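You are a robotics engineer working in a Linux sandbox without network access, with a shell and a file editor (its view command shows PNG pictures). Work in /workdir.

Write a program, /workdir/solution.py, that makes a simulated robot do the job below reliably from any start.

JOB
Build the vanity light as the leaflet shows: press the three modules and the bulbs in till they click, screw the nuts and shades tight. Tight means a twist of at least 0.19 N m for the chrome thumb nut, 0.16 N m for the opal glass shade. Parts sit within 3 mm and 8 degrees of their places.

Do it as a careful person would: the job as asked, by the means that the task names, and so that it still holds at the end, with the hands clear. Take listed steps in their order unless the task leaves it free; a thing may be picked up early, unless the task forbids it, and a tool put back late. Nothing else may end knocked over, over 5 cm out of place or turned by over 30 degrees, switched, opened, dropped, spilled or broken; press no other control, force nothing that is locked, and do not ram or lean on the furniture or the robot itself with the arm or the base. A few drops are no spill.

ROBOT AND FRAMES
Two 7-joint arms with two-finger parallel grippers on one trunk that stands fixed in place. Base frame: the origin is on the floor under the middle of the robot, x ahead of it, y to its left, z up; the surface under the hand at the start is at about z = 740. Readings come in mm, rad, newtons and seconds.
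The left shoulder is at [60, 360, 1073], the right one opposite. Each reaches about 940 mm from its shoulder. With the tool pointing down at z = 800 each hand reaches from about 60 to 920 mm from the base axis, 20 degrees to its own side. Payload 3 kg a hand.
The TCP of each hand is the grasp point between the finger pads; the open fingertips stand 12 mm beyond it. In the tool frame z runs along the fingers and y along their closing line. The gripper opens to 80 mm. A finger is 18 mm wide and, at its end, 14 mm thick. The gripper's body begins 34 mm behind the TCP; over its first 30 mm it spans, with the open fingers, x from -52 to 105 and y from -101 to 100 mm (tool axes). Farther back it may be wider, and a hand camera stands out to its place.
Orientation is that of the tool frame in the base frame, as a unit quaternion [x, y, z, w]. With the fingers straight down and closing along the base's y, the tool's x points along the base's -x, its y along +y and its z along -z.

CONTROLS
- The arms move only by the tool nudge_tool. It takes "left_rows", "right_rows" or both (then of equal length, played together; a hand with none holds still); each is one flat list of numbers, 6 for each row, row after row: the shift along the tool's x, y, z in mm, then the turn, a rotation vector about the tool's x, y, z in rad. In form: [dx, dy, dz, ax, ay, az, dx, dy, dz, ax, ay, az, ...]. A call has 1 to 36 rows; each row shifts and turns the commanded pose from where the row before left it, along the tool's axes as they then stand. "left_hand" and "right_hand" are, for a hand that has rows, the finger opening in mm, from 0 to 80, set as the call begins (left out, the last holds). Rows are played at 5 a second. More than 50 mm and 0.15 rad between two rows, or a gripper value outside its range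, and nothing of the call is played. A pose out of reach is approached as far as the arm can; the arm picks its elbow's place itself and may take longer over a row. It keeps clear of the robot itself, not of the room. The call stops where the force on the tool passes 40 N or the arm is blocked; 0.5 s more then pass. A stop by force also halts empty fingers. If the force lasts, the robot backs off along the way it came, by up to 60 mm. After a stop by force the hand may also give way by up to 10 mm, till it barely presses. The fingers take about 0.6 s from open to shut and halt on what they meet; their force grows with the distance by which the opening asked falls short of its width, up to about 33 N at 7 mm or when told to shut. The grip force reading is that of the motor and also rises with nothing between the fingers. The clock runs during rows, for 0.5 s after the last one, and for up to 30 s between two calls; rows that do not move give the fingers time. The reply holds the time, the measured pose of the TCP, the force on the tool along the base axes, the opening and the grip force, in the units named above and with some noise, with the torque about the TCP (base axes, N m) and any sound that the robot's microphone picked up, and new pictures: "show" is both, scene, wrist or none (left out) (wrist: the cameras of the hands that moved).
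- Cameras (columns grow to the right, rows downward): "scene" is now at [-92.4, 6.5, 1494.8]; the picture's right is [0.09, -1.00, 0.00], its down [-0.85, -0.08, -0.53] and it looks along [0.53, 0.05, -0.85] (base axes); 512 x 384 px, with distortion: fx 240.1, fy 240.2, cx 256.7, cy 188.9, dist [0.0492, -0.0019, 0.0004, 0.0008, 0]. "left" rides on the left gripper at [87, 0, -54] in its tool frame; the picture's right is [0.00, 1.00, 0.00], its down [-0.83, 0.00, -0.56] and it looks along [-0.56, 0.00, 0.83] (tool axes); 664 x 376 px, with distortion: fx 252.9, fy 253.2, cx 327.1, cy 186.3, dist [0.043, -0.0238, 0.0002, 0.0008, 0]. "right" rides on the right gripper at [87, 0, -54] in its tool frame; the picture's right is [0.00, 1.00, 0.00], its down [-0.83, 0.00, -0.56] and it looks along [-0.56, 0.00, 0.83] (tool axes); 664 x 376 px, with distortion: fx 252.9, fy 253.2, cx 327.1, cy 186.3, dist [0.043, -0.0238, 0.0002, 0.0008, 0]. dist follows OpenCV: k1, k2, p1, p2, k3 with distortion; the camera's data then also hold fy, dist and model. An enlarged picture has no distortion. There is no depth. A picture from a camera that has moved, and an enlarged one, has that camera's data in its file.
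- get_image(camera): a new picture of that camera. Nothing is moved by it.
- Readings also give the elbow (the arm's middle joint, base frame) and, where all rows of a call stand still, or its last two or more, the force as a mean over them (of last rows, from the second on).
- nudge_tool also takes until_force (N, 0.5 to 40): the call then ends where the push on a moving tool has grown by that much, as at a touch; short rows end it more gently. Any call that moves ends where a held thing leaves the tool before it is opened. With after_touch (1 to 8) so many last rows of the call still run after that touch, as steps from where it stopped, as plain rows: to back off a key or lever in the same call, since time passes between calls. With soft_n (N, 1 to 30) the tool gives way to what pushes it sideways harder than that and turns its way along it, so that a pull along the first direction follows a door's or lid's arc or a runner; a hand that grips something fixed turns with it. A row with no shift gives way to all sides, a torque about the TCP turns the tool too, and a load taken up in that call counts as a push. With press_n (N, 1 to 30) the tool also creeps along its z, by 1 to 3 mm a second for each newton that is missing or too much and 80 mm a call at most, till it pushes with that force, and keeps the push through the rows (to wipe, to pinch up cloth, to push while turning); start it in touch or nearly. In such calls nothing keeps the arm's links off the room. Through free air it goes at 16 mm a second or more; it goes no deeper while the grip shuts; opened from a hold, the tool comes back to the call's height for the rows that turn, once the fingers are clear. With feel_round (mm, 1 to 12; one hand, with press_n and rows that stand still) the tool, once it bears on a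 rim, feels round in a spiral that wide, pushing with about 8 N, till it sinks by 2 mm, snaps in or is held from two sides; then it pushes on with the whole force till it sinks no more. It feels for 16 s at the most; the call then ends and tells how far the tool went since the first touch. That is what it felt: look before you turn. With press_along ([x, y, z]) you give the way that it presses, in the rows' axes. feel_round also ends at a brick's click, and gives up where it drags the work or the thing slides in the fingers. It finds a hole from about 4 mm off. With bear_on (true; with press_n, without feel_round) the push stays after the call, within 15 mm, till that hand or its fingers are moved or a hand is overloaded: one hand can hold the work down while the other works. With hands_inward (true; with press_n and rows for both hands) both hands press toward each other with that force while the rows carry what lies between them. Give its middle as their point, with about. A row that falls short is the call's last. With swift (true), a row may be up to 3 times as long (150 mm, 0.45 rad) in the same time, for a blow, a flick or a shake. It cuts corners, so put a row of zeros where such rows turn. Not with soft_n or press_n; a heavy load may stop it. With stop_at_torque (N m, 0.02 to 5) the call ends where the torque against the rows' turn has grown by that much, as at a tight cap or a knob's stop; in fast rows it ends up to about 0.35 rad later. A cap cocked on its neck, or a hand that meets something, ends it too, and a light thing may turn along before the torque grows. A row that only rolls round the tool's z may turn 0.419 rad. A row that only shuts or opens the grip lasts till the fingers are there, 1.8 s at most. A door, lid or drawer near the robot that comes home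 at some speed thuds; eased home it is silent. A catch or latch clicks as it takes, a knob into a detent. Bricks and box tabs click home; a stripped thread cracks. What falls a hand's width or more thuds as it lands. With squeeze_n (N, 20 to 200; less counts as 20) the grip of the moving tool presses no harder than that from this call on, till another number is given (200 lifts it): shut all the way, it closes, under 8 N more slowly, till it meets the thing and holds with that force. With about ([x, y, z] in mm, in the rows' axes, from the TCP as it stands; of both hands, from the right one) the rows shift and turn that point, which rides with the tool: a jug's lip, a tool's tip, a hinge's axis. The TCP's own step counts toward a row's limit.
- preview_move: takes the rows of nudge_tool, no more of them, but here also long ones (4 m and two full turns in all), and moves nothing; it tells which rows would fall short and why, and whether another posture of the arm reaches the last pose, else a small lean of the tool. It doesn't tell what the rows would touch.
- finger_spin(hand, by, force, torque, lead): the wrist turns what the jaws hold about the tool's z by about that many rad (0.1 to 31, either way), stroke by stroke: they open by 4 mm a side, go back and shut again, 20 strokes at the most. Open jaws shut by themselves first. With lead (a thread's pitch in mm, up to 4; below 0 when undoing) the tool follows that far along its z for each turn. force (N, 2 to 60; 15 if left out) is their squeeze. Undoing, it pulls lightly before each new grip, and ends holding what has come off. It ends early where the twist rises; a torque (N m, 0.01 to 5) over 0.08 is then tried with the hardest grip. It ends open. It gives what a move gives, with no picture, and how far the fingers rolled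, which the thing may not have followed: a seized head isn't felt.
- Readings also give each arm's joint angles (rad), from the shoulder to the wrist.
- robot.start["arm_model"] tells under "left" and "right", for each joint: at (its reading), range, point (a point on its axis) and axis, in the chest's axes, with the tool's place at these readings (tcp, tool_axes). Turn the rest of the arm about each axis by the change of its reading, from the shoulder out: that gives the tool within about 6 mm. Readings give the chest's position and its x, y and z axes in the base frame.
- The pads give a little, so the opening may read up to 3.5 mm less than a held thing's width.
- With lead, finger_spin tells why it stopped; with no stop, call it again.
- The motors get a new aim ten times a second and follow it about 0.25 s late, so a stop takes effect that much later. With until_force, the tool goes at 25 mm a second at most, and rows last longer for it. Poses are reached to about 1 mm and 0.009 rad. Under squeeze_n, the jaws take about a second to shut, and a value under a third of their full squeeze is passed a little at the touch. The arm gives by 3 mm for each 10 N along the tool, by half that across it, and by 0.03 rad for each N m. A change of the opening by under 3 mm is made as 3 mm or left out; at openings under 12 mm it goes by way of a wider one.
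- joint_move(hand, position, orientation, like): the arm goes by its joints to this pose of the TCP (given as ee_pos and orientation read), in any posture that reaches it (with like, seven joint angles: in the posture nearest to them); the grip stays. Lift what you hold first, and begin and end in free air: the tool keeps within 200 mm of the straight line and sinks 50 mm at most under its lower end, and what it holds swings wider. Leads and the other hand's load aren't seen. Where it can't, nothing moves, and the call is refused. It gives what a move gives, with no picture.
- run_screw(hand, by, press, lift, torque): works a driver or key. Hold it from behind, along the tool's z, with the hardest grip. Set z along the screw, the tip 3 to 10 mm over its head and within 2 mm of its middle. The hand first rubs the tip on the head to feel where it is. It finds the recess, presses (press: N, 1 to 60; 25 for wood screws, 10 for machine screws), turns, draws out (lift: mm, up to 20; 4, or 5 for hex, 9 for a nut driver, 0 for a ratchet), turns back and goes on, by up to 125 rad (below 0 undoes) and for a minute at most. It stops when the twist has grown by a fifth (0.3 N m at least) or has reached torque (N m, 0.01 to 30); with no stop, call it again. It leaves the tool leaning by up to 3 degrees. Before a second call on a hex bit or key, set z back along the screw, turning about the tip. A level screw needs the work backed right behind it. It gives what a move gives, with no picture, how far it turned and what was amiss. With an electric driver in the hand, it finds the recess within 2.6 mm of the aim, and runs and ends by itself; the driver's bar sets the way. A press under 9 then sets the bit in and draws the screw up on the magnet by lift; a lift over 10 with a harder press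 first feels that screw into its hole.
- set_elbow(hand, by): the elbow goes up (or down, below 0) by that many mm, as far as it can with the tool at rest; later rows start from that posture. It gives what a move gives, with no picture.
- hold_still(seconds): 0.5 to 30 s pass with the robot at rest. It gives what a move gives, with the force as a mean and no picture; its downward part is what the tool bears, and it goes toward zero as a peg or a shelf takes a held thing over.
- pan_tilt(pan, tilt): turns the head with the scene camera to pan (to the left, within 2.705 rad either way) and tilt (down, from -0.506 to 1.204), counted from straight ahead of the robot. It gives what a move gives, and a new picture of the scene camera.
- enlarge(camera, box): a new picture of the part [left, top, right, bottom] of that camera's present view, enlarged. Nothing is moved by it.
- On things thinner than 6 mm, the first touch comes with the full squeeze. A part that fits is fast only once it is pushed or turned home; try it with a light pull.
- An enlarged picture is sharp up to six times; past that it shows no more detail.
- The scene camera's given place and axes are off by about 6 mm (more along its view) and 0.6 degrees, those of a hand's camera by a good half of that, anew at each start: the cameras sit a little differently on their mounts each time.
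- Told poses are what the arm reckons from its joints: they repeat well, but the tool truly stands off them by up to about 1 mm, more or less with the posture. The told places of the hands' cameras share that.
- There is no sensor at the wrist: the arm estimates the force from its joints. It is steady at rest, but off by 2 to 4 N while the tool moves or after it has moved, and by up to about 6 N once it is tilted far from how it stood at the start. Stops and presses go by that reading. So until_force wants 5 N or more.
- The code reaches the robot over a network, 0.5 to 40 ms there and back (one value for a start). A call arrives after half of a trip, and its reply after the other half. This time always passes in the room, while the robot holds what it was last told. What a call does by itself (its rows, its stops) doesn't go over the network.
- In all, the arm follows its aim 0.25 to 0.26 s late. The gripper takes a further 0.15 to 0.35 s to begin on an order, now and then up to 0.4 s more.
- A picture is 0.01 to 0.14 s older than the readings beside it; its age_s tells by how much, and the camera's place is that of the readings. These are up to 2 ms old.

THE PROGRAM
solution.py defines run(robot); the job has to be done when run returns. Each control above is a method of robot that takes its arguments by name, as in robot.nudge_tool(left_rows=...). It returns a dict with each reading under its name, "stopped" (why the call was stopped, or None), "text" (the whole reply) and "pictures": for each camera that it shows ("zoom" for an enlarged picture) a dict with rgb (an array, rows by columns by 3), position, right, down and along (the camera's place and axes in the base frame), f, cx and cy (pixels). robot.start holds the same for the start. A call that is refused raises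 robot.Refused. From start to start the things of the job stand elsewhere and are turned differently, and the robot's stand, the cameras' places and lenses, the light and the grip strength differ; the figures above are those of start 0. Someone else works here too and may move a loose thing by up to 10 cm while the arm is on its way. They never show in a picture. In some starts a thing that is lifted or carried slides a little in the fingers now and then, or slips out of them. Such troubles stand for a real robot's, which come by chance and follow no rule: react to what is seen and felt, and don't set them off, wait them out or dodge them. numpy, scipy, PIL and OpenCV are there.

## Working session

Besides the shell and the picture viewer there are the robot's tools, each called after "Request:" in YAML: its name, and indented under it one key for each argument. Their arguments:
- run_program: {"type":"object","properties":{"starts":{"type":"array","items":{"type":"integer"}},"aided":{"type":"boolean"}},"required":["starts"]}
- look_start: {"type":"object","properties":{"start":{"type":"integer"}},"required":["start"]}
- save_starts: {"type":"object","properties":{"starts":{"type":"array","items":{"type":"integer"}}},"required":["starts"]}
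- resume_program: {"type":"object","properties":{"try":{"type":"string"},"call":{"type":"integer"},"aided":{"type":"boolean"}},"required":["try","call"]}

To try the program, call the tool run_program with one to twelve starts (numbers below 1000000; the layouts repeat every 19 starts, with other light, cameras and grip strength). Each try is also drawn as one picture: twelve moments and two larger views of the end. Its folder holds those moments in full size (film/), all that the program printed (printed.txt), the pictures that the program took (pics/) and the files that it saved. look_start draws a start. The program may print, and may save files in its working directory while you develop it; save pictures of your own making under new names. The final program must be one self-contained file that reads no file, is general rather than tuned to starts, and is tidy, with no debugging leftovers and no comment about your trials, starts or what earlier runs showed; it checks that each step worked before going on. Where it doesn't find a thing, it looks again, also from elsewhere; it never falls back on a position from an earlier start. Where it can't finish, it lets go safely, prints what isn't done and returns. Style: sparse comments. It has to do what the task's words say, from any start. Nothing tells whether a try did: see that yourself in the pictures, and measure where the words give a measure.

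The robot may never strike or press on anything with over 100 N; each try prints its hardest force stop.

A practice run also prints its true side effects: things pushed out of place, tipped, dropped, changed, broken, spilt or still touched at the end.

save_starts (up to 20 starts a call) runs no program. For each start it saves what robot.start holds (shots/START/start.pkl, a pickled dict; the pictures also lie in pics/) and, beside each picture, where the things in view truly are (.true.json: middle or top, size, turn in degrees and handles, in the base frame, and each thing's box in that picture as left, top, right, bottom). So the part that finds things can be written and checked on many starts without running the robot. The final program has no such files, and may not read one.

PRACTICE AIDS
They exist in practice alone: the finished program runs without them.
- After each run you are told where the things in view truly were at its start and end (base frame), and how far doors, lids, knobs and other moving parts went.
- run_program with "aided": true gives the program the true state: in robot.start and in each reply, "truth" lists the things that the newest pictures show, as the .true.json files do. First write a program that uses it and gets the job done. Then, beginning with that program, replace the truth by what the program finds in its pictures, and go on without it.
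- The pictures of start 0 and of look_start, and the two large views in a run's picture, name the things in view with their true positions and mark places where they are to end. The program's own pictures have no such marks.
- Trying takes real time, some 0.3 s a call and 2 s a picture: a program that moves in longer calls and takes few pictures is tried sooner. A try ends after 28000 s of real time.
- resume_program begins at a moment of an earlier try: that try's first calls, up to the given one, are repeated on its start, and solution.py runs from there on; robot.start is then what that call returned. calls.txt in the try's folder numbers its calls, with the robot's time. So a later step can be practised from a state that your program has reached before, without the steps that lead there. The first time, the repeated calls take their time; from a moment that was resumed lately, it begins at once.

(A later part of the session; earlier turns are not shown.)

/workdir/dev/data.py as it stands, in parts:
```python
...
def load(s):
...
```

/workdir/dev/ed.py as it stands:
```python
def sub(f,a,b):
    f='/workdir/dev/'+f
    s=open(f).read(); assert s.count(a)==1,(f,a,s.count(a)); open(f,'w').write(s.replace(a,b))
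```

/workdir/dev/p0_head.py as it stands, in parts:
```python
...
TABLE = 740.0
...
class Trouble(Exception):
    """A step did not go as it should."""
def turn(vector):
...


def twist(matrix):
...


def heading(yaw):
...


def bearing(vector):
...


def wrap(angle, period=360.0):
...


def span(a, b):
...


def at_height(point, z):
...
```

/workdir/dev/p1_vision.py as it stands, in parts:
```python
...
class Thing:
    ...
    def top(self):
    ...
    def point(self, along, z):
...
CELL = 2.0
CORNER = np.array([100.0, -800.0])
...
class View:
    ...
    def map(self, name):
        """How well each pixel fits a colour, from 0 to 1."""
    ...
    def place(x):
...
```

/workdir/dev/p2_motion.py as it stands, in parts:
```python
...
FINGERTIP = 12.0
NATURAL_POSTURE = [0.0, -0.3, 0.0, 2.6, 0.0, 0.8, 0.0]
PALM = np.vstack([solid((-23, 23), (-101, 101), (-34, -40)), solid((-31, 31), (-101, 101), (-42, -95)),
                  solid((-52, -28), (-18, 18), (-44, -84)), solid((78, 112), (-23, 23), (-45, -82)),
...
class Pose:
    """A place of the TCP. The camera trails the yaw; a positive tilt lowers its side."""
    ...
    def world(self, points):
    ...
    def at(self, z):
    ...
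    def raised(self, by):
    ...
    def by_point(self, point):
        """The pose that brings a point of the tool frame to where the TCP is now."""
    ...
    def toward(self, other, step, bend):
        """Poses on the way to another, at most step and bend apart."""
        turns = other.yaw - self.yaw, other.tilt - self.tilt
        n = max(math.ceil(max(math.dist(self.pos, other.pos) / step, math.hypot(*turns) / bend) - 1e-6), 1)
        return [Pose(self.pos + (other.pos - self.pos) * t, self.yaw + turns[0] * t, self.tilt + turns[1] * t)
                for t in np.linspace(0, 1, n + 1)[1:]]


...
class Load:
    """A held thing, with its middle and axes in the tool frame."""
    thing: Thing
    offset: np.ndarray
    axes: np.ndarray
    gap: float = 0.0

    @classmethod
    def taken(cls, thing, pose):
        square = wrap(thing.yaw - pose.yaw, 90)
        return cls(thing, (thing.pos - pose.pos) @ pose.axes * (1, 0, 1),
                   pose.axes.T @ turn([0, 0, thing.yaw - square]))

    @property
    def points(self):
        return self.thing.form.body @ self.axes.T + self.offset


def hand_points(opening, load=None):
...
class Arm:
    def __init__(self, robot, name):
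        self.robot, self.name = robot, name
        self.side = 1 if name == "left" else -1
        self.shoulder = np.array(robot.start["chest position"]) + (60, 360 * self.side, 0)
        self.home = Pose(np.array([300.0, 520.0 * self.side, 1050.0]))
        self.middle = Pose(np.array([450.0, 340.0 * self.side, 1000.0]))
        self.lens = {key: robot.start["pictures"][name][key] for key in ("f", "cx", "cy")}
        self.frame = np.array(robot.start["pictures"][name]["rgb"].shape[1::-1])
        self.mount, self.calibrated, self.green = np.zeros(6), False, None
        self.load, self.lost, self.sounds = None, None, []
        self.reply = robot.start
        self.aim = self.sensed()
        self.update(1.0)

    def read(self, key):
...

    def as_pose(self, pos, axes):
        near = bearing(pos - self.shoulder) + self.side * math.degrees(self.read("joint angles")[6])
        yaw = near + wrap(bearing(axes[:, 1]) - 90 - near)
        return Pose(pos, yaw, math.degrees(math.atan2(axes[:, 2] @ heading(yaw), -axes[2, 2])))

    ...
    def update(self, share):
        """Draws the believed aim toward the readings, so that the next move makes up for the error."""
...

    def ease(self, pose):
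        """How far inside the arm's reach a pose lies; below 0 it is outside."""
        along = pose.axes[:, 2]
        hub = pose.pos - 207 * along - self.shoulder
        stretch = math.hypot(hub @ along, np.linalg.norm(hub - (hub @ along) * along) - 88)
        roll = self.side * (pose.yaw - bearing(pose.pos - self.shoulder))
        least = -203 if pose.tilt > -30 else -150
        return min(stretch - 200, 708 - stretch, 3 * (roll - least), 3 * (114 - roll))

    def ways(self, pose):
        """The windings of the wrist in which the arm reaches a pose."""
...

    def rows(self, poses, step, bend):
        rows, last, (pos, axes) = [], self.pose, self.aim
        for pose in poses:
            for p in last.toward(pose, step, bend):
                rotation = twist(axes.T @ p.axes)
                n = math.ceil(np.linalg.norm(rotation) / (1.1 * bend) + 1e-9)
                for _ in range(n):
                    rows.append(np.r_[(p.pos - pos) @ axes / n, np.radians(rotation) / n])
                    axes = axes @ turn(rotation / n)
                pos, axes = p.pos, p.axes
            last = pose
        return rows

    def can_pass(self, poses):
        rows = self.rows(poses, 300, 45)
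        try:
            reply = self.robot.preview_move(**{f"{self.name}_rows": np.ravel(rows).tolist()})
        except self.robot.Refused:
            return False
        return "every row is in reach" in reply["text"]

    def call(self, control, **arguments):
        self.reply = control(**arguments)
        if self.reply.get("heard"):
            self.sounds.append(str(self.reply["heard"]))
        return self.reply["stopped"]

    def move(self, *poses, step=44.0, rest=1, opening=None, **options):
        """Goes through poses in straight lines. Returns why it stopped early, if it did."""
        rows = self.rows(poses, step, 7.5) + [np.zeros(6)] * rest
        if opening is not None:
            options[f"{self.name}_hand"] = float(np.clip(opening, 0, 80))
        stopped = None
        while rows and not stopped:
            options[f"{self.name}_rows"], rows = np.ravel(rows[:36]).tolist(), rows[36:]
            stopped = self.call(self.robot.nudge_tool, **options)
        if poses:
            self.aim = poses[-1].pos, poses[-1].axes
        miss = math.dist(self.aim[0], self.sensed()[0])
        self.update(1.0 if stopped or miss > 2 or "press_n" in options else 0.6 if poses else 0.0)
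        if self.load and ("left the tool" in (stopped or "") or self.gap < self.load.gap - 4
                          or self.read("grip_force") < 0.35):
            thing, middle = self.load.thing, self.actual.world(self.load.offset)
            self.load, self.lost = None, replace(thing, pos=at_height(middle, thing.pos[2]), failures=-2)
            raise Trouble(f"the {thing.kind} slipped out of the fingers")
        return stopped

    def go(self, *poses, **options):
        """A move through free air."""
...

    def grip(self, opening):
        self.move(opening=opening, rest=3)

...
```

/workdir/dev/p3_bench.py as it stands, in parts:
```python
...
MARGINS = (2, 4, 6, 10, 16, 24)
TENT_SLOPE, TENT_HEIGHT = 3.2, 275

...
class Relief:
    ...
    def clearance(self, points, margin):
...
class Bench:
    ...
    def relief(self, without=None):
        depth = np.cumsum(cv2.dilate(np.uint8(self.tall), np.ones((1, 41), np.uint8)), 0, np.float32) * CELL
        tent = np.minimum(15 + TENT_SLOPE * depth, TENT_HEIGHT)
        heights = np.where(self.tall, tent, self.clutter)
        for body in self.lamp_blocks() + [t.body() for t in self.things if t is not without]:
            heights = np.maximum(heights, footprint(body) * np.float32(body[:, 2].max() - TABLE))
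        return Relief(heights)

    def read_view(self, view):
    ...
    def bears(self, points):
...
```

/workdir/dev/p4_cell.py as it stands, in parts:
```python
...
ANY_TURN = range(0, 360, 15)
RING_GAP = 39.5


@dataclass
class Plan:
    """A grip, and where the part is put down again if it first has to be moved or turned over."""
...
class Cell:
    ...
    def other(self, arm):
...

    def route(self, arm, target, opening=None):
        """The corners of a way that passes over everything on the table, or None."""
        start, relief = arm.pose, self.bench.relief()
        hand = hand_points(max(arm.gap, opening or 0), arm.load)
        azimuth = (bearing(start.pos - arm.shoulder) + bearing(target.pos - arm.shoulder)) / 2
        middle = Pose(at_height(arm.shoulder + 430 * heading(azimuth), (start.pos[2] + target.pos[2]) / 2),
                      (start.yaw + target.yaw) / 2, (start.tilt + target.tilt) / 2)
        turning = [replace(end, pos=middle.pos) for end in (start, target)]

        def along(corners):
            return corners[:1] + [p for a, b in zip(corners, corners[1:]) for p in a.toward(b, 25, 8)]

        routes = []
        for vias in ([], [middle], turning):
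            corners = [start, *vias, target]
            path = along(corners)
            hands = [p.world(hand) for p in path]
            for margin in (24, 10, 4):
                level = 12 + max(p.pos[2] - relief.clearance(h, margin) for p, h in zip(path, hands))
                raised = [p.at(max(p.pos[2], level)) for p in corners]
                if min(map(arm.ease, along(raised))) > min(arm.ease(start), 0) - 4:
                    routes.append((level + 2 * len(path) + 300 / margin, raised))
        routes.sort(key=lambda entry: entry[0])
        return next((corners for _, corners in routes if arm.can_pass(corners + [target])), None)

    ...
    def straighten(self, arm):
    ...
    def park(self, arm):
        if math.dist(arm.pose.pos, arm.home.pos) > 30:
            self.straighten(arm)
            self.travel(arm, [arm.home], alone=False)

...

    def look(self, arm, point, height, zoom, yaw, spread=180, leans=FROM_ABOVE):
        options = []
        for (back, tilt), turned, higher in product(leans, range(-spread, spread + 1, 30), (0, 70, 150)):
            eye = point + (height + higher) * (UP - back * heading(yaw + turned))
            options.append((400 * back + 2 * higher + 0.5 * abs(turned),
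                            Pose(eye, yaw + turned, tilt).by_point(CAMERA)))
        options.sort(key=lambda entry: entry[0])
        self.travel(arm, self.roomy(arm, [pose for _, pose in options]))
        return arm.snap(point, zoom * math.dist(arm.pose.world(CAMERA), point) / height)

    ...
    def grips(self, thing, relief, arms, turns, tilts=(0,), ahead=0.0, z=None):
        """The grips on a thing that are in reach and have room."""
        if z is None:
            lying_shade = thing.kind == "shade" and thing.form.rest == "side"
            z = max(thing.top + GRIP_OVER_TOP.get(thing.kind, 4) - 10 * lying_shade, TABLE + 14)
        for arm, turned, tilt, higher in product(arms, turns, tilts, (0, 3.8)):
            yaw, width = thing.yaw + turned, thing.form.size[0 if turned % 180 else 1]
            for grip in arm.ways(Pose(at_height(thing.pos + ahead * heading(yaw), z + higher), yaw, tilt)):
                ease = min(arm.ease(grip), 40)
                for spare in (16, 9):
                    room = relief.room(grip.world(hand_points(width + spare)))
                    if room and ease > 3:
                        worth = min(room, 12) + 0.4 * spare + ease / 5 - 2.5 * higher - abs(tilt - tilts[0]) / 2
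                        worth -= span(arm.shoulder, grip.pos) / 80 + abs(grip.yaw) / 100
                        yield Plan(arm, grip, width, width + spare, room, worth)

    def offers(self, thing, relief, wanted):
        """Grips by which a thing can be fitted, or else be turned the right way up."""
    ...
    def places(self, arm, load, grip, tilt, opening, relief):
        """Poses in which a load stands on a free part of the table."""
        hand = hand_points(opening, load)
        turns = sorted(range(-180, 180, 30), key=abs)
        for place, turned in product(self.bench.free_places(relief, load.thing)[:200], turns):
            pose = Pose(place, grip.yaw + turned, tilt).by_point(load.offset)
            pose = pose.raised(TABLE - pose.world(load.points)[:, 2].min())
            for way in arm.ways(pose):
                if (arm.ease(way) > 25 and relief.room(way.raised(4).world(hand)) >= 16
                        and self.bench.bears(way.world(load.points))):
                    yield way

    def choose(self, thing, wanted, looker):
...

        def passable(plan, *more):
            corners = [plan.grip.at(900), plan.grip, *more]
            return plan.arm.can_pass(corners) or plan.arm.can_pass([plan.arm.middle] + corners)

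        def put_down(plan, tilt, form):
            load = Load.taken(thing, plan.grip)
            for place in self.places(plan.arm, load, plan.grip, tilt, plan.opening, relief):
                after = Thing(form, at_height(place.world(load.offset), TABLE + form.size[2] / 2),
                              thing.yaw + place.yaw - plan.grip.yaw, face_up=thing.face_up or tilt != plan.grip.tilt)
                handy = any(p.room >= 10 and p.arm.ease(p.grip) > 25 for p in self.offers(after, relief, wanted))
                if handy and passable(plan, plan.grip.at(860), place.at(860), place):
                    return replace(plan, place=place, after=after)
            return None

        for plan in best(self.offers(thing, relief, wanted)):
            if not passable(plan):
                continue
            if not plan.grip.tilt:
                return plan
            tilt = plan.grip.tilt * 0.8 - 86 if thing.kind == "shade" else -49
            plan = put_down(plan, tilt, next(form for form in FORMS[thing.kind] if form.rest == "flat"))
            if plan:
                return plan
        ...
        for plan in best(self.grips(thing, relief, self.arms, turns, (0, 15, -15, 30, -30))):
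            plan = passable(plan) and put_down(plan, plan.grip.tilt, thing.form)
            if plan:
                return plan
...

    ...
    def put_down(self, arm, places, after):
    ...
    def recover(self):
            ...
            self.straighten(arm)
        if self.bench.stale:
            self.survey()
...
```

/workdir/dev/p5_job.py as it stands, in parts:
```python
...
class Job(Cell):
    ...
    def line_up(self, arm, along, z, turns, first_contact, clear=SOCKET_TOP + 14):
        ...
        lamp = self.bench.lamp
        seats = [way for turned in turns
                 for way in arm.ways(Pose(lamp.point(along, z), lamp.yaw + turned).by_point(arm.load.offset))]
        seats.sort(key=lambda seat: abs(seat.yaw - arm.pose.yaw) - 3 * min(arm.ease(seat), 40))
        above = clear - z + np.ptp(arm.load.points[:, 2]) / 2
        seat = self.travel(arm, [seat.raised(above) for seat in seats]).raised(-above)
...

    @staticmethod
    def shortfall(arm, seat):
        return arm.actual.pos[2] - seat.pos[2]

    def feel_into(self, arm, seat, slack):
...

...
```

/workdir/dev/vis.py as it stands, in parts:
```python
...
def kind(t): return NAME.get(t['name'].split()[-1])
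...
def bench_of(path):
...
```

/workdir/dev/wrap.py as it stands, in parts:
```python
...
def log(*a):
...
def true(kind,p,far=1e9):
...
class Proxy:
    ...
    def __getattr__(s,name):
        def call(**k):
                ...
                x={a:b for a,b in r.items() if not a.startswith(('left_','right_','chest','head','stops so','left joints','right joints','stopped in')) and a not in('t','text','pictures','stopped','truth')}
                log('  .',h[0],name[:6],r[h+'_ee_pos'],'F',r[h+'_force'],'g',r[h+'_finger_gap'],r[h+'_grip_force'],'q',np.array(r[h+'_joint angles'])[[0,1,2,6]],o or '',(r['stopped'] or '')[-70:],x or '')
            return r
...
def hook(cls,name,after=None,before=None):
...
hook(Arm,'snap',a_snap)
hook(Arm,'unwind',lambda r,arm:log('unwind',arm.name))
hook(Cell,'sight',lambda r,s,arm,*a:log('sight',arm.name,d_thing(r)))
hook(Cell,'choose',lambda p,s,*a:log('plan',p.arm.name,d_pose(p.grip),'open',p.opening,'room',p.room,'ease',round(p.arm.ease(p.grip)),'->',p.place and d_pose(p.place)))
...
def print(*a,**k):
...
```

```bash
cd /workdir/dev && python3 -c "
import pickle,pprint
s=pickle.load(open('../shots/0/start.pkl','rb'))
pprint.pprint(s['arm_model'],width=200)
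print([k for k in s])
for n in range(19):
    s=pickle.load(open(f'../shots/{n}/start.pkl','rb'))
    print(n,s['chest position'],s['chest axes'][0],s['left_ee_pos'],s['right_ee_pos'],s['left_joint angles'],s['right_joint angles'])
"; grep -h "REFUSED" ../runs/*/log.txt | cut -c1-300 | sort | uniq | head; cat t6.py data.py
```

```text
{'left': {'at': [0.08814, -0.05114, 0.01501, 2.17712, 0.00052, 1.01508, 0.10385],
          'axis': [[0.0, 0.0, -1.0], [0.088, 0.9961, 0.0], [0.0508, -0.0045, -0.9987], [0.1029, 0.9947, 0.0008], [-0.8453, 0.087, 0.5271], [0.1026, 0.9947, 0.0003], [-0.0005, -0.0002, 1.0]],
          'point': [[60.0, 360.0, 0.0], [60.0, 360.0, 0.0], [43.9, 361.4, 315.6], [125.9, 352.9, 319.8], [493.7, 315.0, 187.5], [493.7, 315.0, 187.5], [581.3, 306.0, 80.5]],
          'range': [[-2.86234, 2.86234], [-1.72788, 1.72788], [-2.86234, 2.86234], [0.10472, 3.03687], [-2.86234, 2.86234], [-0.57596, 3.12414], [-3.64774, 2.07694]],
          'slides': [False, False, False, False, False, False, False],
          'tcp': [581.4, 306.0, -19.5],
          'tool_axes': [[-1.0, -0.001, -0.0005], [-0.001, 1.0, 0.0002], [0.0005, 0.0002, -1.0]]},
 'right': {'at': [0.22026, -0.24784, 0.14032, 2.32565, 0.03979, 1.06238, 0.33685],
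           'axis': [[0.0, 0.0, 1.0], [-0.2185, 0.9758, 0.0], [-0.2394, -0.0536, 0.9694], [-0.3486, 0.9366, -0.0343], [0.8241, 0.2888, -0.4873], [-0.3305, 0.9438, 0.0004], [-0.0007, 0.0002, -1.0]],
           'point': [[60.0, -360.0, 0.0], [60.0, -360.0, 0.0], [-15.7, -376.9, 306.3], [59.1, -348.4, 326.4], [412.4, -221.1, 211.2], [412.4, -221.1, 211.2], [495.4, -192.0, 104.2]],
           'range': [[-2.86234, 2.86234], [-1.72788, 1.72788], [-2.86234, 2.86234], [0.10472, 3.03687], [-2.86234, 2.86234], [-0.57596, 3.12414], [-3.64774, 2.07694]],
           'slides': [False, False, False, False, False, False, False],
           'tcp': [495.3, -192.0, 4.2],
           'tool_axes': [[-1.0, 0.0, 0.0007], [0.0, 1.0, 0.0002], [-0.0007, 0.0002, -1.0]]}}
['stopped', 'text', 't', 'left_ee_pos', 'left_orientation', 'left_force', 'left_ft_torque', 'left_finger_gap', 'left_grip_force', 'left_joint angles', 'left_elbow', 'right_ee_pos', 'right_orientation', 'right_force', 'right_ft_torque', 'right_finger_gap', 'right_grip_force', 'right_joint angles', 'right_elbow', 'chest position', 'chest axes', 'head pan, tilt', 'pictures', 'arm_model']
0 [0.0, 0.0, 1072.9] [1.0, -0.0002, 0.0] [581.5, 305.9, 1053.4] [495.4, -191.9, 1077.1] [0.087, -0.051, 0.016, 2.176, 0.0, 1.016, 0.103] [0.22, -0.248, 0.14, 2.327, 0.04, 1.063, 0.337]
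1 [-0.1, -0.0, 1072.9] [1.0, -0.0002, 0.0] [627.1, 201.8, 1012.9] [580.7, -253.5, 1034.0] [0.192, 0.18, 0.084, 1.995, -0.017, 0.969, 0.283] [0.124, -0.007, 0.079, 2.178, 0.0, 0.97, 0.202]
2 [-0.0, 0.0, 1073.2] [1.0, -0.0002, 0.0] [609.8, 320.9, 1000.8] [590.9, -137.0, 1021.4] [0.098, 0.089, -0.028, 2.149, 0.003, 0.904, 0.068] [0.312, 0.134, 0.087, 2.033, -0.014, 0.976, 0.408]
3 [-0.1, -0.0, 1073.0] [1.0, -0.0002, 0.0] [617.8, 300.3, 994.8] [561.3, -202.4, 991.5] [0.091, 0.124, 0.017, 2.121, -0.003, 0.895, 0.112] [0.222, 0.033, 0.084, 2.248, -0.005, 0.862, 0.307]
4 [0.0, -0.1, 1073.0] [1.0, 0.0, 0.0] [481.5, 60.6, 1025.6] [465.1, -335.1, 1005.1] [0.522, -0.04, 0.096, 2.239, 0.005, 0.941, 0.614] [0.003, -0.342, 0.058, 2.618, 0.026, 0.866, 0.042]
5 [-0.2, 0.1, 1072.9] [1.0, -0.0002, 0.0] [528.0, 211.9, 993.5] [615.8, -282.0, 1005.2] [0.171, -0.068, 0.134, 2.365, 0.014, 0.845, 0.297] [0.096, 0.112, 0.045, 2.107, -0.007, 0.923, 0.145]
6 [-0.2, -0.1, 1072.9] [1.0, -0.0002, 0.0] [481.4, 63.5, 1036.4] [468.4, -315.9, 1003.5] [0.51, -0.059, 0.101, 2.234, 0.007, 0.965, 0.609] [0.028, -0.323, 0.082, 2.606, 0.031, 0.859, 0.082]
7 [-0.1, -0.0, 1073.1] [1.0, -0.0002, 0.0] [545.5, 247.2, 1008.6] [553.9, -169.4, 1082.5] [0.105, -0.07, 0.122, 2.323, 0.012, 0.89, 0.22] [0.284, -0.061, 0.084, 2.112, 0.005, 1.091, 0.363]
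8 [0.1, 0.1, 1073.1] [1.0, -0.0002, 0.0] [552.2, 269.3, 1078.4] [652.9, -156.9, 1032.2] [0.094, -0.147, 0.086, 2.218, 0.016, 1.066, 0.169] [0.253, 0.271, 0.084, 1.813, -0.026, 1.059, 0.347]
9 [-0.1, -0.2, 1073.0] [1.0, -0.0002, 0.0] [592.6, 320.8, 1002.1] [606.7, -242.2, 1008.0] [0.079, 0.04, -0.005, 2.208, 0.0, 0.894, 0.073] [0.134, 0.103, 0.08, 2.11, -0.009, 0.93, 0.222]
10 [-0.0, 0.2, 1073.1] [1.0, 0.0, 0.0] [515.2, 244.7, 1000.0] [561.6, -212.1, 1090.3] [0.161, -0.14, 0.087, 2.426, 0.016, 0.855, 0.236] [0.199, -0.089, 0.086, 2.122, 0.009, 1.107, 0.281]
11 [0.0, -0.1, 1073.1] [1.0, -0.0002, 0.0] [527.6, 118.0, 1083.4] [441.4, -305.3, 1047.2] [0.377, -0.073, 0.098, 2.122, 0.009, 1.091, 0.471] [0.059, -0.475, 0.08, 2.613, 0.045, 1.002, 0.108]
12 [0.1, -0.2, 1073.0] [1.0, -0.0002, 0.0] [512.4, 361.9, 1052.3] [592.8, -171.6, 1004.9] [0.01, -0.264, -0.014, 2.41, -0.005, 0.995, 0.0] [0.262, 0.124, 0.08, 2.093, -0.012, 0.927, 0.351]
13 [-0.0, 0.0, 1072.9] [1.0, -0.0002, 0.0] [468.6, 305.8, 1022.0] [606.8, -214.0, 1008.1] [0.063, -0.349, 0.068, 2.576, 0.03, 0.915, 0.108] [0.182, 0.122, 0.082, 2.084, -0.012, 0.937, 0.267]
14 [0.0, -0.0, 1072.9] [1.0, -0.0002, 0.0] [665.5, 198.0, 1008.5] [631.2, -279.0, 1052.9] [0.192, 0.293, 0.075, 1.843, -0.026, 1.005, 0.278] [0.089, 0.105, 0.054, 1.986, -0.007, 1.052, 0.145]
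15 [0.0, -0.1, 1072.9] [1.0, 0.0, 0.0] [640.6, 229.7, 1038.8] [551.9, -302.4, 996.1] [0.124, 0.171, 0.101, 1.936, -0.019, 1.037, 0.234] [0.066, -0.059, 0.051, 2.347, 0.005, 0.853, 0.113]
16 [-0.1, 0.1, 1072.9] [1.0, -0.0002, 0.0] [566.3, 260.6, 1062.8] [602.5, -205.0, 1009.4] [0.124, -0.086, 0.068, 2.19, 0.007, 1.035, 0.19] [0.188, 0.115, 0.093, 2.091, -0.01, 0.935, 0.286]
17 [-0.1, 0.2, 1073.1] [1.0, 0.0, 0.0] [478.4, 206.1, 1009.8] [684.0, -136.3, 1018.0] [0.236, -0.227, 0.115, 2.491, 0.033, 0.876, 0.326] [0.281, 0.394, 0.073, 1.669, -0.031, 1.08, 0.365]
18 [0.2, -0.0, 1073.1] [1.0, -0.0002, 0.0] [581.3, 346.5, 1015.6] [607.3, -211.3, 1075.9] [0.031, -0.014, -0.005, 2.238, 0.0, 0.918, 0.024] [0.183, 0.056, 0.084, 1.988, -0.007, 1.1, 0.269]
[194 t240]   . REFUSED enlarge -0.4209675239997068 is not a number from 0 to 664
[197 t273]   . REFUSED enlarge -0.8079012503127387 is not a number from 0 to 664
[477 t951]   . REFUSED joint_move it found no way there; nothing moved
[606 t1041]   . REFUSED joint_move it found no way there; nothing moved
from vis import *
import pickle,time
M=pickle.load(open('mounts.pkl','rb')); ims=[]
for s in [int(a) for a in sys.argv[1:]] or STARTS:
    D=load(s); vs=[mk(q,M[s,q['hand']][:6]) for q in D['survey']]; x=M[s,'left']
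    b=Bench(); b.lamp=Thing(FORMS['base'][0],np.r_[x[6:8],743.],x[8]); t0=time.time()
    b.chart(vs); b.list_things(vs); b.chart(vs); o=[]
    for t in D['things']:
        k=kind(t)
        if k=='base': continue
        m=[x for x in b.of_kind(k) if span(x.pos,t['centre'])<12]
        if not m: o.append(f"MISS {k}{t['centre'][:2]}")
        elif m[0].score<0.6 or span(m[0].pos,t['centre'])>4: o.append(f"{k} {m[0].score:.2f}/{span(m[0].pos,t['centre']):.0f}")
    o+=[f"FALSE {x.kind}{x.pos[:2]} {x.score:.2f}" for x in b.things if not any(kind(t)==x.kind and span(x.pos,t['centre'])<12 for t in D['things'])]
    print(s,round(time.time()-t0),o,'blotches',[p[:2].astype(int).tolist() for p in b.blotches()]); ims.append(mapimg(b)[30:480,40:760])
sheet(ims,3,'/tmp/a.png',0.65)
import pickle,glob,re
def load(s):
    f=sorted(glob.glob(f'/workdir/runs/*_start{s}/data.pkl'))[-1]
    return pickle.load(open(f,'rb'))
STARTS=[21,24,25,26,27,28,29,30,31,32,33,34]
```

```bash
cd /workdir/dev && cat > /tmp/q.py <<'E'
from vis import *
import json
for d in sorted(glob.glob('/workdir/runs/02[14]_start*')):
    F=sorted(glob.glob(d+'/state_*.pkl'),key=lambda f:int(f.split('_')[-1][:-4]))
    if len(F)<2: continue
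    b=bench_of(F[1]); P=np.argwhere(b.top)*CELL+CORNER; T=np.argwhere(b.tall)*CELL+CORNER
    print(d[-10:],P.min(0),P.max(0),'tent',T.min(0),T.max(0),'lamp',b.lamp.pos,round(b.lamp.yaw))
for n in range(19):
    T={}
    for f in glob.glob(f'/workdir/shots/{n}/pics/*.true.json'):
        j=json.load(open(f)); j=j['things'] if isinstance(j,dict) else j
        for t in j: T[t['name']+str(t['centre'])]=t
    P=np.array([t['centre'] for t in T.values() if kind(t)])
    print(n,len(P),P.min(0)[:2],P.max(0)[:2],[(t['name'],t['centre'],t['yaw']) for t in T.values() if not kind(t)][:3])
E
python3 /tmp/q.py 2>&1 | cut -c1-250; ls /workdir/runs/024_start4 /workdir/runs/024_start4/film
```

```text
Traceback (most recent call last):
  File "/tmp/q.py", line 1, in <module>
    from vis import *
ModuleNotFoundError: No module named 'vis'
/workdir/runs/024_start4:
calls.txt
film
film.png
log.txt
pics
printed.txt
solution.py
state_0.pkl
state_130.pkl
state_159.pkl
state_187.pkl
state_230.pkl
state_246.pkl
state_80.pkl
views.pkl

/workdir/runs/024_start4/film:
00_0s.png
01_26s.png
02_53s.png
03_83s.png
04_102s.png
05_120s.png
06_159s.png
07_189s.png
08_225s.png
09_265s.png
10_441s.png
11_496s.png
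```

```bash
cd /workdir/dev && PYTHONPATH=. python3 /tmp/q.py 2>&1 | cut -c1-250
```

```text
Traceback (most recent call last):
  File "/tmp/q.py", line 1, in <module>
    from vis import *
  File "/workdir/dev/vis.py", line 2, in <module>
    exec(''.join(open('/workdir/dev/'+f).read() for f in ('p0_head.py','p1_vision.py','p2_motion.py','p3_bench.py','p4_cell.py','p5_job.py')))
    ~~~~^^^^^^^^^^^^^^^^^^^^^^^^^^^^^^^^^^^^^^^^^^^^^^^^^^^^^^^^^^^^^^^^^^^^^^^^^^^^^^^^^^^^^^^^^^^^^^^^^^^^^^^^^^^^^^^^^^^^^^^^^^^^^^^^^^^^^^
  File "<string>", line 10, in <module>
ModuleNotFoundError: No module named 'cv2'
```

View /workdir/runs/024_start4/film/11_496s.png

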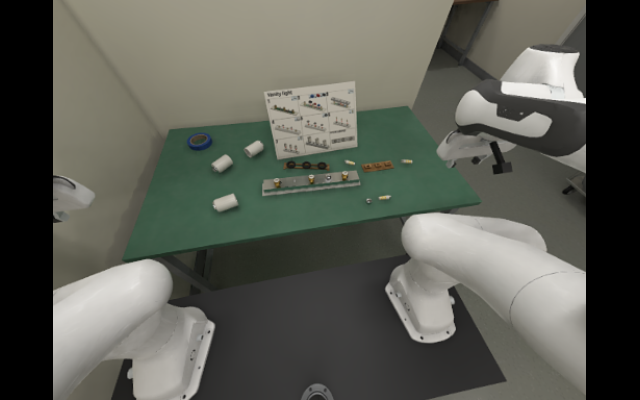

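```bash
cd /workdir/dev && cp /tmp/q.py q.py && python3 q.py 2>&1 | cut -c1-250
```

```text
021_start0 [ 330. -648.] [976. 744.] tent [ 724. -304.] [968. 134.] lamp [559.48  25.75 743.  ] 89
021_start1 [ 280. -748.] [980. 644.] tent [ 694. -328.] [972. 138.] lamp [507.76 -33.76 743.  ] 89
021_start2 [ 420. -648.] [974. 746.] tent [ 838. -196.] [964. 238.] lamp [654.9   49.18 743.  ] 85
021_start3 [ 330. -696.] [986. 698.] tent [ 718. -232.] [976. 196.] lamp [543.2    8.94 743.  ] 85
024_start0 [ 330. -646.] [976. 742.] tent [ 724. -304.] [966. 134.] lamp [559.65  25.97 743.  ] 89
024_start2 [ 422. -648.] [972. 746.] tent [ 838. -196.] [962. 238.] lamp [654.67  49.17 743.  ] 85
024_start3 [ 330. -694.] [984. 698.] tent [ 718. -232.] [976. 196.] lamp [543.09   9.47 743.  ] 85
024_start4 [ 330. -796.] [984. 596.] tent [ 740. -382.] [976.  80.] lamp [ 550.18 -102.79  743.  ] 88
024_start5 [ 330. -696.] [980. 692.] tent [ 746. -256.] [972. 172.] lamp [527.3    9.44 743.  ] 88
024_start6 [ 280. -748.] [982. 648.] tent [ 654. -356.] [972. 130.] lamp [525.05 -43.99 743.  ] 90
0 16 [ 347. -326.] [720. 462.] []
1 16 [ 349. -529.] [712. 345.] []
2 16 [ 439. -361.] [845. 381.] []
3 16 [ 394. -440.] [772. 433.] []
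4 16 [ 394. -582.] [811. 294.] []
5 16 [ 383. -414.] [702. 422.] []
6 16 [ 309. -524.] [713. 369.] []
7 16 [ 242. -449.] [745. 442.] []
8 16 [ 440. -400.] [745. 502.] []
9 16 [ 414. -374.] [770. 438.] []
10 16 [ 456. -430.] [845. 420.] []
11 16 [ 478. -541.] [816. 366.] []
12 16 [ 368. -421.] [707. 478.] []
13 16 [ 318. -410.] [645. 499.] []
14 16 [ 376. -419.] [687. 388.] []
15 16 [ 370. -424.] [816. 357.] []
16 16 [ 400. -449.] [748. 433.] []
17 16 [ 370. -444.] [703. 473.] []
18 16 [ 432. -299.] [761. 483.] []
```

```bash
cd /workdir/dev && mkdir -p old && cp p*.py wrap.py old/ && cat > /tmp/e.py <<'E'
import sys; sys.path.insert(0,'/workdir/dev')
from ed import sub
f='p2_motion.py'
sub(f,'''NATURAL_POSTURE = [0.0, -0.3, 0.0, 2.6, 0.0, 0.8, 0.0]
''','''LINKS = np.array([(0, 0, 0), (0, 0, 0), (82.5, 0, 316), (-82.5, 0, 384), (0, 0, 0), (-88, 0, 207), (0, 0, 0)])
JOINT_RANGES = np.array([(-2.8, 2.8), (-1.7, 1.7), (-2.8, 2.8), (0.1, 3.1), (-2.8, 2.8), (0.05, 2.6), (-3.6, 2.03)])
WRIST_ROLLS = np.radians(np.linspace(-226, 134, 121))
''')
sub(f,'''        turns = other.yaw - self.yaw, other.tilt - self.tilt
''','''        turns = wrap(other.yaw - self.yaw), other.tilt - self.tilt
''')
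sub(f,'''        self.home = Pose(np.array([300.0, 520.0 * self.side, 1050.0]))
        self.middle = Pose(np.array([450.0, 340.0 * self.side, 1000.0]))
''','''        self.home = Pose(np.array([330.0, 470.0 * self.side, 1080.0]))
''')
sub(f,'''    def as_pose(self, pos, axes):
        near = bearing(pos - self.shoulder) + self.side * math.degrees(self.read("joint angles")[6])
        yaw = near + wrap(bearing(axes[:, 1]) - 90 - near)
''','''    @staticmethod
    def as_pose(pos, axes):
        yaw = wrap(bearing(axes[:, 1]) - 90)
''')
s=open('/workdir/dev/'+f).read()
a=s.index('    def ease(self, pose):'); b=s.index('    def rows(self')
s=s[:a]+'''    def tool_at(self, angles):
        pos, axes = self.shoulder, np.eye(3)
        for joint, (angle, link) in enumerate(zip(np.degrees(angles), LINKS)):
            axes = axes @ turn((0, angle, 0) if joint % 2 else (0, 0, -self.side * angle))
            pos = pos + axes @ link
        return pos, axes

    def postures(self, pose, rolls):
        """Elbow-up joint angles for given rolls of the wrist, their stretch, and their skew from the pose."""
        x, y, z = pose.axes.T
        cos, sin = np.cos(rolls)[:, None], self.side * np.sin(rolls)[:, None]
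        pin, outward = cos * y - sin * x, -cos * x - sin * y
        wrist = pose.pos - LINKS[5, 2] * z + LINKS[5, 0] * outward - self.shoulder
        stretch, (upper, fore) = np.linalg.norm(wrist, axis=1), np.linalg.norm(LINKS[2:4], axis=1)
        azimuth, slope = np.arctan2(wrist[:, 1], wrist[:, 0]), np.arccos(wrist[:, 2] / stretch)
        lean, droop = (slope + sign * np.arccos(np.clip((a * a + stretch ** 2 - b * b) / (2 * a * stretch), -1, 1))
                       - math.atan2(link[0], link[2])
                       for sign, a, b, link in ((-1, upper, fore, LINKS[2]), (1, fore, upper, LINKS[3])))
        level = np.c_[-np.sin(azimuth), np.cos(azimuth), 0 * azimuth]
        forearm = np.c_[np.sin(droop) * np.cos(azimuth), np.sin(droop) * np.sin(azimuth), np.cos(droop)]
        swivel = np.arctan2((np.cross(pin, level) * forearm).sum(1), (pin * level).sum(1))
        bend = np.arctan2((forearm * outward).sum(1), forearm @ z)
        angles = np.c_[-self.side * azimuth, lean, 0 * lean, droop - lean, self.side * swivel, bend, rolls]
        return angles, stretch, (forearm * pin).sum(1)

    def posture(self, pose):
        """The joint angles for a pose, and how far inside the arm's reach it lies; below 0 it is outside."""
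        skew = self.postures(pose, WRIST_ROLLS)[2]
        roots = [np.interp(0, *zip(*sorted(zip(skew[k:k + 2], WRIST_ROLLS[k:k + 2]))))
                 for k in np.flatnonzero(skew[:-1] * skew[1:] <= 0)]
        angles, stretch, _ = self.postures(pose, np.array(roots or [WRIST_ROLLS[0]]))
        spare = np.minimum(angles - JOINT_RANGES[:, 0], JOINT_RANGES[:, 1] - angles).min(1)
        ease = np.min([170 * spare, stretch - 215, 708 - stretch], 0)
        return angles[ease.argmax()], min(ease.max(), span(pose.pos, self.home.pos * (1, -1, 1)) - 240)

    def ease(self, pose):
        return self.posture(pose)[1]

'''+s[b:]
a=s.index('    def can_pass('); b=s.index('    def call(self')
s=s[:a]+s[b:]
a=s.index('    @property\n    def wound'); b=s.index('    def grip(self')
s=s[:a]+'''    def swing(self, postures):
        """Goes by the joints through postures. Tells whether the robot found a way."""
        for angles in postures:
            pos, axes = self.tool_at(angles)
            try:
                stopped = self.call(self.robot.joint_move, hand=self.name, position=pos.tolist(),
                                    orientation=Rotation.from_matrix(axes).as_quat().tolist(), like=angles.tolist())
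            except self.robot.Refused:
                return False
            self.update(1.0)
            self.check_load(stopped)
            if stopped:
                raise Trouble(f"the {self.name} arm did not get through: {stopped}")
        return True

'''+s[b:]
open('/workdir/dev/'+f,'w').write(s)
sub(f,'''        if self.load and ("left the tool" in''','''        self.check_load(stopped)
        return stopped

    def check_load(self, stopped):
        if self.load and ("left the tool" in''')
sub(f,'''slipped out of the fingers")
        return stopped
''','''slipped out of the fingers")
''')

f='p4_cell.py'
s=open('/workdir/dev/'+f).read()
a=s.index('    def route(self'); b=s.index('    def look(self')
s=s[:a]+'''    def routes(self, arm, target, hand, relief):
        """Ways by the joints to a pose that keep the hand above the parts and off the leaflet and the walls."""
        def between(postures, step):
            return [a + (b - a) * t for a, b in zip(postures, postures[1:])
                    for t in np.linspace(0, 1, int(np.abs(b - a)[:6].max() / step + abs(b - a)[6] / step / 6) + 2)[1:]]

        def drawn_in(angles):
            pose = arm.as_pose(*arm.tool_at(angles))
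            near = arm.shoulder + 400 * heading(bearing(pose.pos - arm.shoulder))
            return arm.posture(replace(pose, pos=at_height(near, pose.pos[2] + 30)))[0]

        start, end = np.array(arm.read("joint angles")), arm.posture(target)[0]
        first, last = drawn_in(start), drawn_in(end)
        for margin, vias in product((24, 10, 2), ([], [(first + last) / 2], [first, last])):
            postures = [start, *vias, end]
            hands = (hand @ axes.T + pos for pos, axes in map(arm.tool_at, between(postures, 0.04)))
            if all(relief.clearance(points, margin) > 0 and points[:, 2].min() > TRAVEL_FLOOR - 30 for points in hands):
                yield between(postures, 1.3)

    def travel(self, arm, targets, opening=None, alone=True):
        """Rises, swings across and comes down to the first of the targets to which there is a way."""
        def lifted(pose, floor):
            return pose.raised(max(floor - pose.world(hand)[:, 2].min(), 0))

        if alone:
            self.park(self.other(arm))
        targets = list(islice(targets, 6))
        hand, relief = hand_points(max(arm.gap, opening or 0), arm.load), self.bench.relief()
        for floor, target in product(TRAVEL_FLOOR + np.array([0, 70, 150]), targets):
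            if lifted(arm.pose, floor).pos[2] > arm.pose.pos[2] + 5:
                arm.go(lifted(arm.pose, floor), step=25)
            if arm.ease(lifted(target, floor)) > -3:
                if any(map(arm.swing, islice(self.routes(arm, lifted(target, floor), hand, relief), 3))):
                    arm.go(target, step=25, opening=opening)
                    return target
        raise Trouble(f"the {arm.name} arm has no way to its goal")

    def park(self, arm):
        if math.dist(arm.pose.pos, arm.home.pos) > 30:
            self.travel(arm, [arm.home], alone=False)

    def roomy(self, arm, poses):
        """Those of the poses that the arm reaches with room to spare, in their order."""
        relief, hand = self.bench.relief(), hand_points(arm.gap, arm.load)
        return (pose for pose in poses if arm.ease(pose) > 8 and relief.clearance(pose.world(hand), 16) > 5)

'''+s[b:]
open('/workdir/dev/'+f,'w').write(s)
sub(f,'''RING_GAP = 39.5
''','''RING_GAP = 39.5
TRAVEL_FLOOR = TABLE + 160
''')
sub(f,'''            for grip in arm.ways(Pose(at_height(thing.pos + ahead * heading(yaw), z + higher), yaw, tilt)):
                ease = min(arm.ease(grip), 40)
                for spare in (16, 9):
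                    room = relief.room(grip.world(hand_points(width + spare)))
                    if room and ease > 3:
                        worth = min(room, 12) + 0.4 * spare + ease / 5 - 2.5 * higher - abs(tilt - tilts[0]) / 2
                        worth -= span(arm.shoulder, grip.pos) / 80 + abs(grip.yaw) / 100
                        yield Plan(arm, grip, width, width + spare, room, worth)
''','''            grip = Pose(at_height(thing.pos + ahead * heading(yaw), z + higher), yaw, tilt)
            ease = min(arm.ease(grip), 40)
            for spare in (16, 9) if ease > 3 else ():
                room = relief.room(grip.world(hand_points(width + spare)))
                if room:
                    worth = min(room, 12) + 0.4 * spare + ease / 5 - 2.5 * higher - abs(tilt - tilts[0]) / 2
                    worth -= span(arm.shoulder, grip.pos) / 80 + abs(wrap(yaw)) / 100
                    yield Plan(arm, grip, width, width + spare, room, worth)
''')
sub(f,'''            for way in arm.ways(pose):
                if (arm.ease(way) > 25 and relief.room(way.raised(4).world(hand)) >= 16
                        and self.bench.bears(way.world(load.points))):
                    yield way
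''','''            if (relief.room(pose.raised(4).world(hand)) >= 16 and self.bench.bears(pose.world(load.points))
                    and min(arm.ease(pose), arm.ease(pose.raised(180))) > 25):
                yield pose
''')
sub(f,'''        def passable(plan, *more):
            corners = [plan.grip.at(900), plan.grip, *more]
            return plan.arm.can_pass(corners) or plan.arm.can_pass([plan.arm.middle] + corners)

''','')
sub(f,'''                handy = any(p.room >= 10 and p.arm.ease(p.grip) > 25 for p in self.offers(after, relief, wanted))
                if handy and passable(plan, plan.grip.at(860), place.at(860), place):
''','''                if any(p.room >= 10 and p.arm.ease(p.grip) > 25 for p in self.offers(after, relief, wanted)):
''')
sub(f,'''            if not passable(plan):
                continue
''','')
sub(f,'''            plan = passable(plan) and put_down(plan, plan.grip.tilt, thing.form)
''','''            plan = put_down(plan, plan.grip.tilt, thing.form)
''')
sub(f,'''            self.straighten(arm)
        if self.bench.stale''','''        if self.bench.stale''')
sub('p5_job.py','''        seats = [way for turned in turns
                 for way in arm.ways(Pose(lamp.point(along, z), lamp.yaw + turned).by_point(arm.load.offset))]
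        seats.sort(key=lambda seat: abs(seat.yaw - arm.pose.yaw) - 3 * min(arm.ease(seat), 40))
''','''        seats = [Pose(lamp.point(along, z), lamp.yaw + turned).by_point(arm.load.offset) for turned in turns]
        seats.sort(key=lambda seat: abs(wrap(seat.yaw - arm.pose.yaw)) - 6 * min(arm.ease(seat), 40))
''')
sub('p3_bench.py','''        heights = np.where(self.tall, tent, self.clutter)
''','''        heights = np.where(self.tall, tent, self.clutter)
        if self.top.any():
            beside, behind = ~self.top.any(0), np.flatnonzero(self.top.any(1))[-1] + 10
            heights[:, beside] = heights[behind:] = WALL_HEIGHT
''')
sub('p3_bench.py','TENT_SLOPE, TENT_HEIGHT = 3.2, 275','TENT_SLOPE, TENT_HEIGHT, WALL_HEIGHT = 3.2, 275, 2000')
sub('wrap.py','''hook(Arm,'unwind',lambda r,arm:log('unwind',arm.name))\n''','')
sub('wrap.py',"np.array(r[h+'_joint angles'])[[0,1,2,6]],o or ''","np.array(r[h+'_joint angles']),(o or '') if name!='joint_move' else ''")
E
python3 /tmp/e.py && cat > t9.py <<'E'
from vis import *
import time
class R:
    start=pickle.load(open('../shots/0/start.pkl','rb'))
rng=np.random.default_rng(0)
for nm in ('left','right'):
    a=Arm(R,nm)
    for n in range(0,19,6):
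        s=pickle.load(open(f'../shots/{n}/start.pkl','rb')); p,ax=a.tool_at(np.array(s[nm+'_joint angles'])); print(nm,p-s[nm+'_ee_pos'],twist(ax.T@Rotation.from_quat(s[nm+'_orientation']).as_matrix()))
    E=[];t0=time.time();ok=0
    for i in range(2000):
        p=Pose(np.array([rng.uniform(250,850),rng.uniform(-100,600)*a.side,rng.uniform(750,1100)]),rng.uniform(-180,180),rng.choice([0,rng.uniform(-70,50)]))
        q,e=a.posture(p)
        if e>0:
            pos,ax=a.tool_at(q); E.append((math.dist(pos,p.pos),np.linalg.norm(twist(ax.T@p.axes))))
    print(len(E),np.max(E,0),np.percentile(E,99,axis=0),(time.time()-t0)/2000)
    print(a.posture(a.home))
    for t in (45,-35,-49,-70): print(t,[int(a.ease(Pose(np.array([420,0,800.]),y,t))) for y in range(-180,180,30)],[int(a.ease(Pose(np.array([520,a.side*300,800.]),y,t))) for y in range(-180,180,30)])
E
python3 t9.py
```

```text
left [0.07 0.21 0.41] [0.04 0.04 0.  ]
left [ 0.06  0.66 -0.46] [-0.03 -0.05  0.12]
left [-0.01  0.25  0.55] [0.03 0.03 0.05]
left [-0.4  -0.05 -0.47] [-0.   -0.02 -0.11]
1510 [0.03 0.01] [0.02 0.  ] 0.00037478029727935794
(array([-0.39, -0.86, -0.  ,  2.78,  0.  ,  1.22, -0.39]), np.float64(54.17362897320447))
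45 [140, 166, 133, 94, 21, 21, -7, -18, -10, 15, 55, 100] [87, 125, 151, 126, 105, 50, -21, 14, -3, -2, 15, 48]
-35 [64, 105, 146, 179, 153, 153, 179, 146, 105, 64, 24, 24] [-9, 57, 92, 129, 157, 177, 181, 168, 144, 111, 74, 40]
-49 [107, 144, 183, 135, 100, 100, 135, 183, 144, 107, 16, 16] [-23, 98, 115, 147, 184, 151, 142, 167, 166, 129, 104, 46]
-70 [118, 159, 148, 75, 30, 30, 75, 148, 159, 118, 8, 8] [-23, 89, 125, 174, 132, 81, 69, 102, 162, 148, 106, 44]
right [-0.55 -0.49 -0.62] [-0.01 -0.14 -0.04]
right [-0.45  0.47 -0.72] [-0.04 -0.05  0.09]
right [-0.43  0.04 -0.99] [-0.02 -0.11 -0.02]
right [-0.14 -0.17 -0.78] [-0.12 -0.1  -0.05]
1529 [0.03 0.01] [0.02 0.  ] 0.00037740182876586916
(array([-0.39, -0.86, -0.  ,  2.78,  0.  ,  1.22, -0.39]), np.float64(54.17362897320447))
45 [140, 100, 55, 15, -10, -18, -7, 21, 21, 94, 133, 166] [87, 48, 15, -2, -3, 14, -21, 50, 105, 126, 151, 125]
-35 [64, 24, 24, 64, 105, 146, 179, 153, 153, 179, 146, 105] [-9, 40, 74, 111, 144, 168, 181, 177, 157, 129, 92, 57]
-49 [107, 16, 16, 107, 144, 183, 135, 100, 100, 135, 183, 144] [-23, 46, 104, 129, 166, 167, 142, 151, 184, 147, 115, 98]
-70 [118, 8, 8, 118, 159, 148, 75, 30, 30, 75, 148, 159] [-23, 44, 106, 148, 162, 102, 69, 81, 132, 174, 125, 89]
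```

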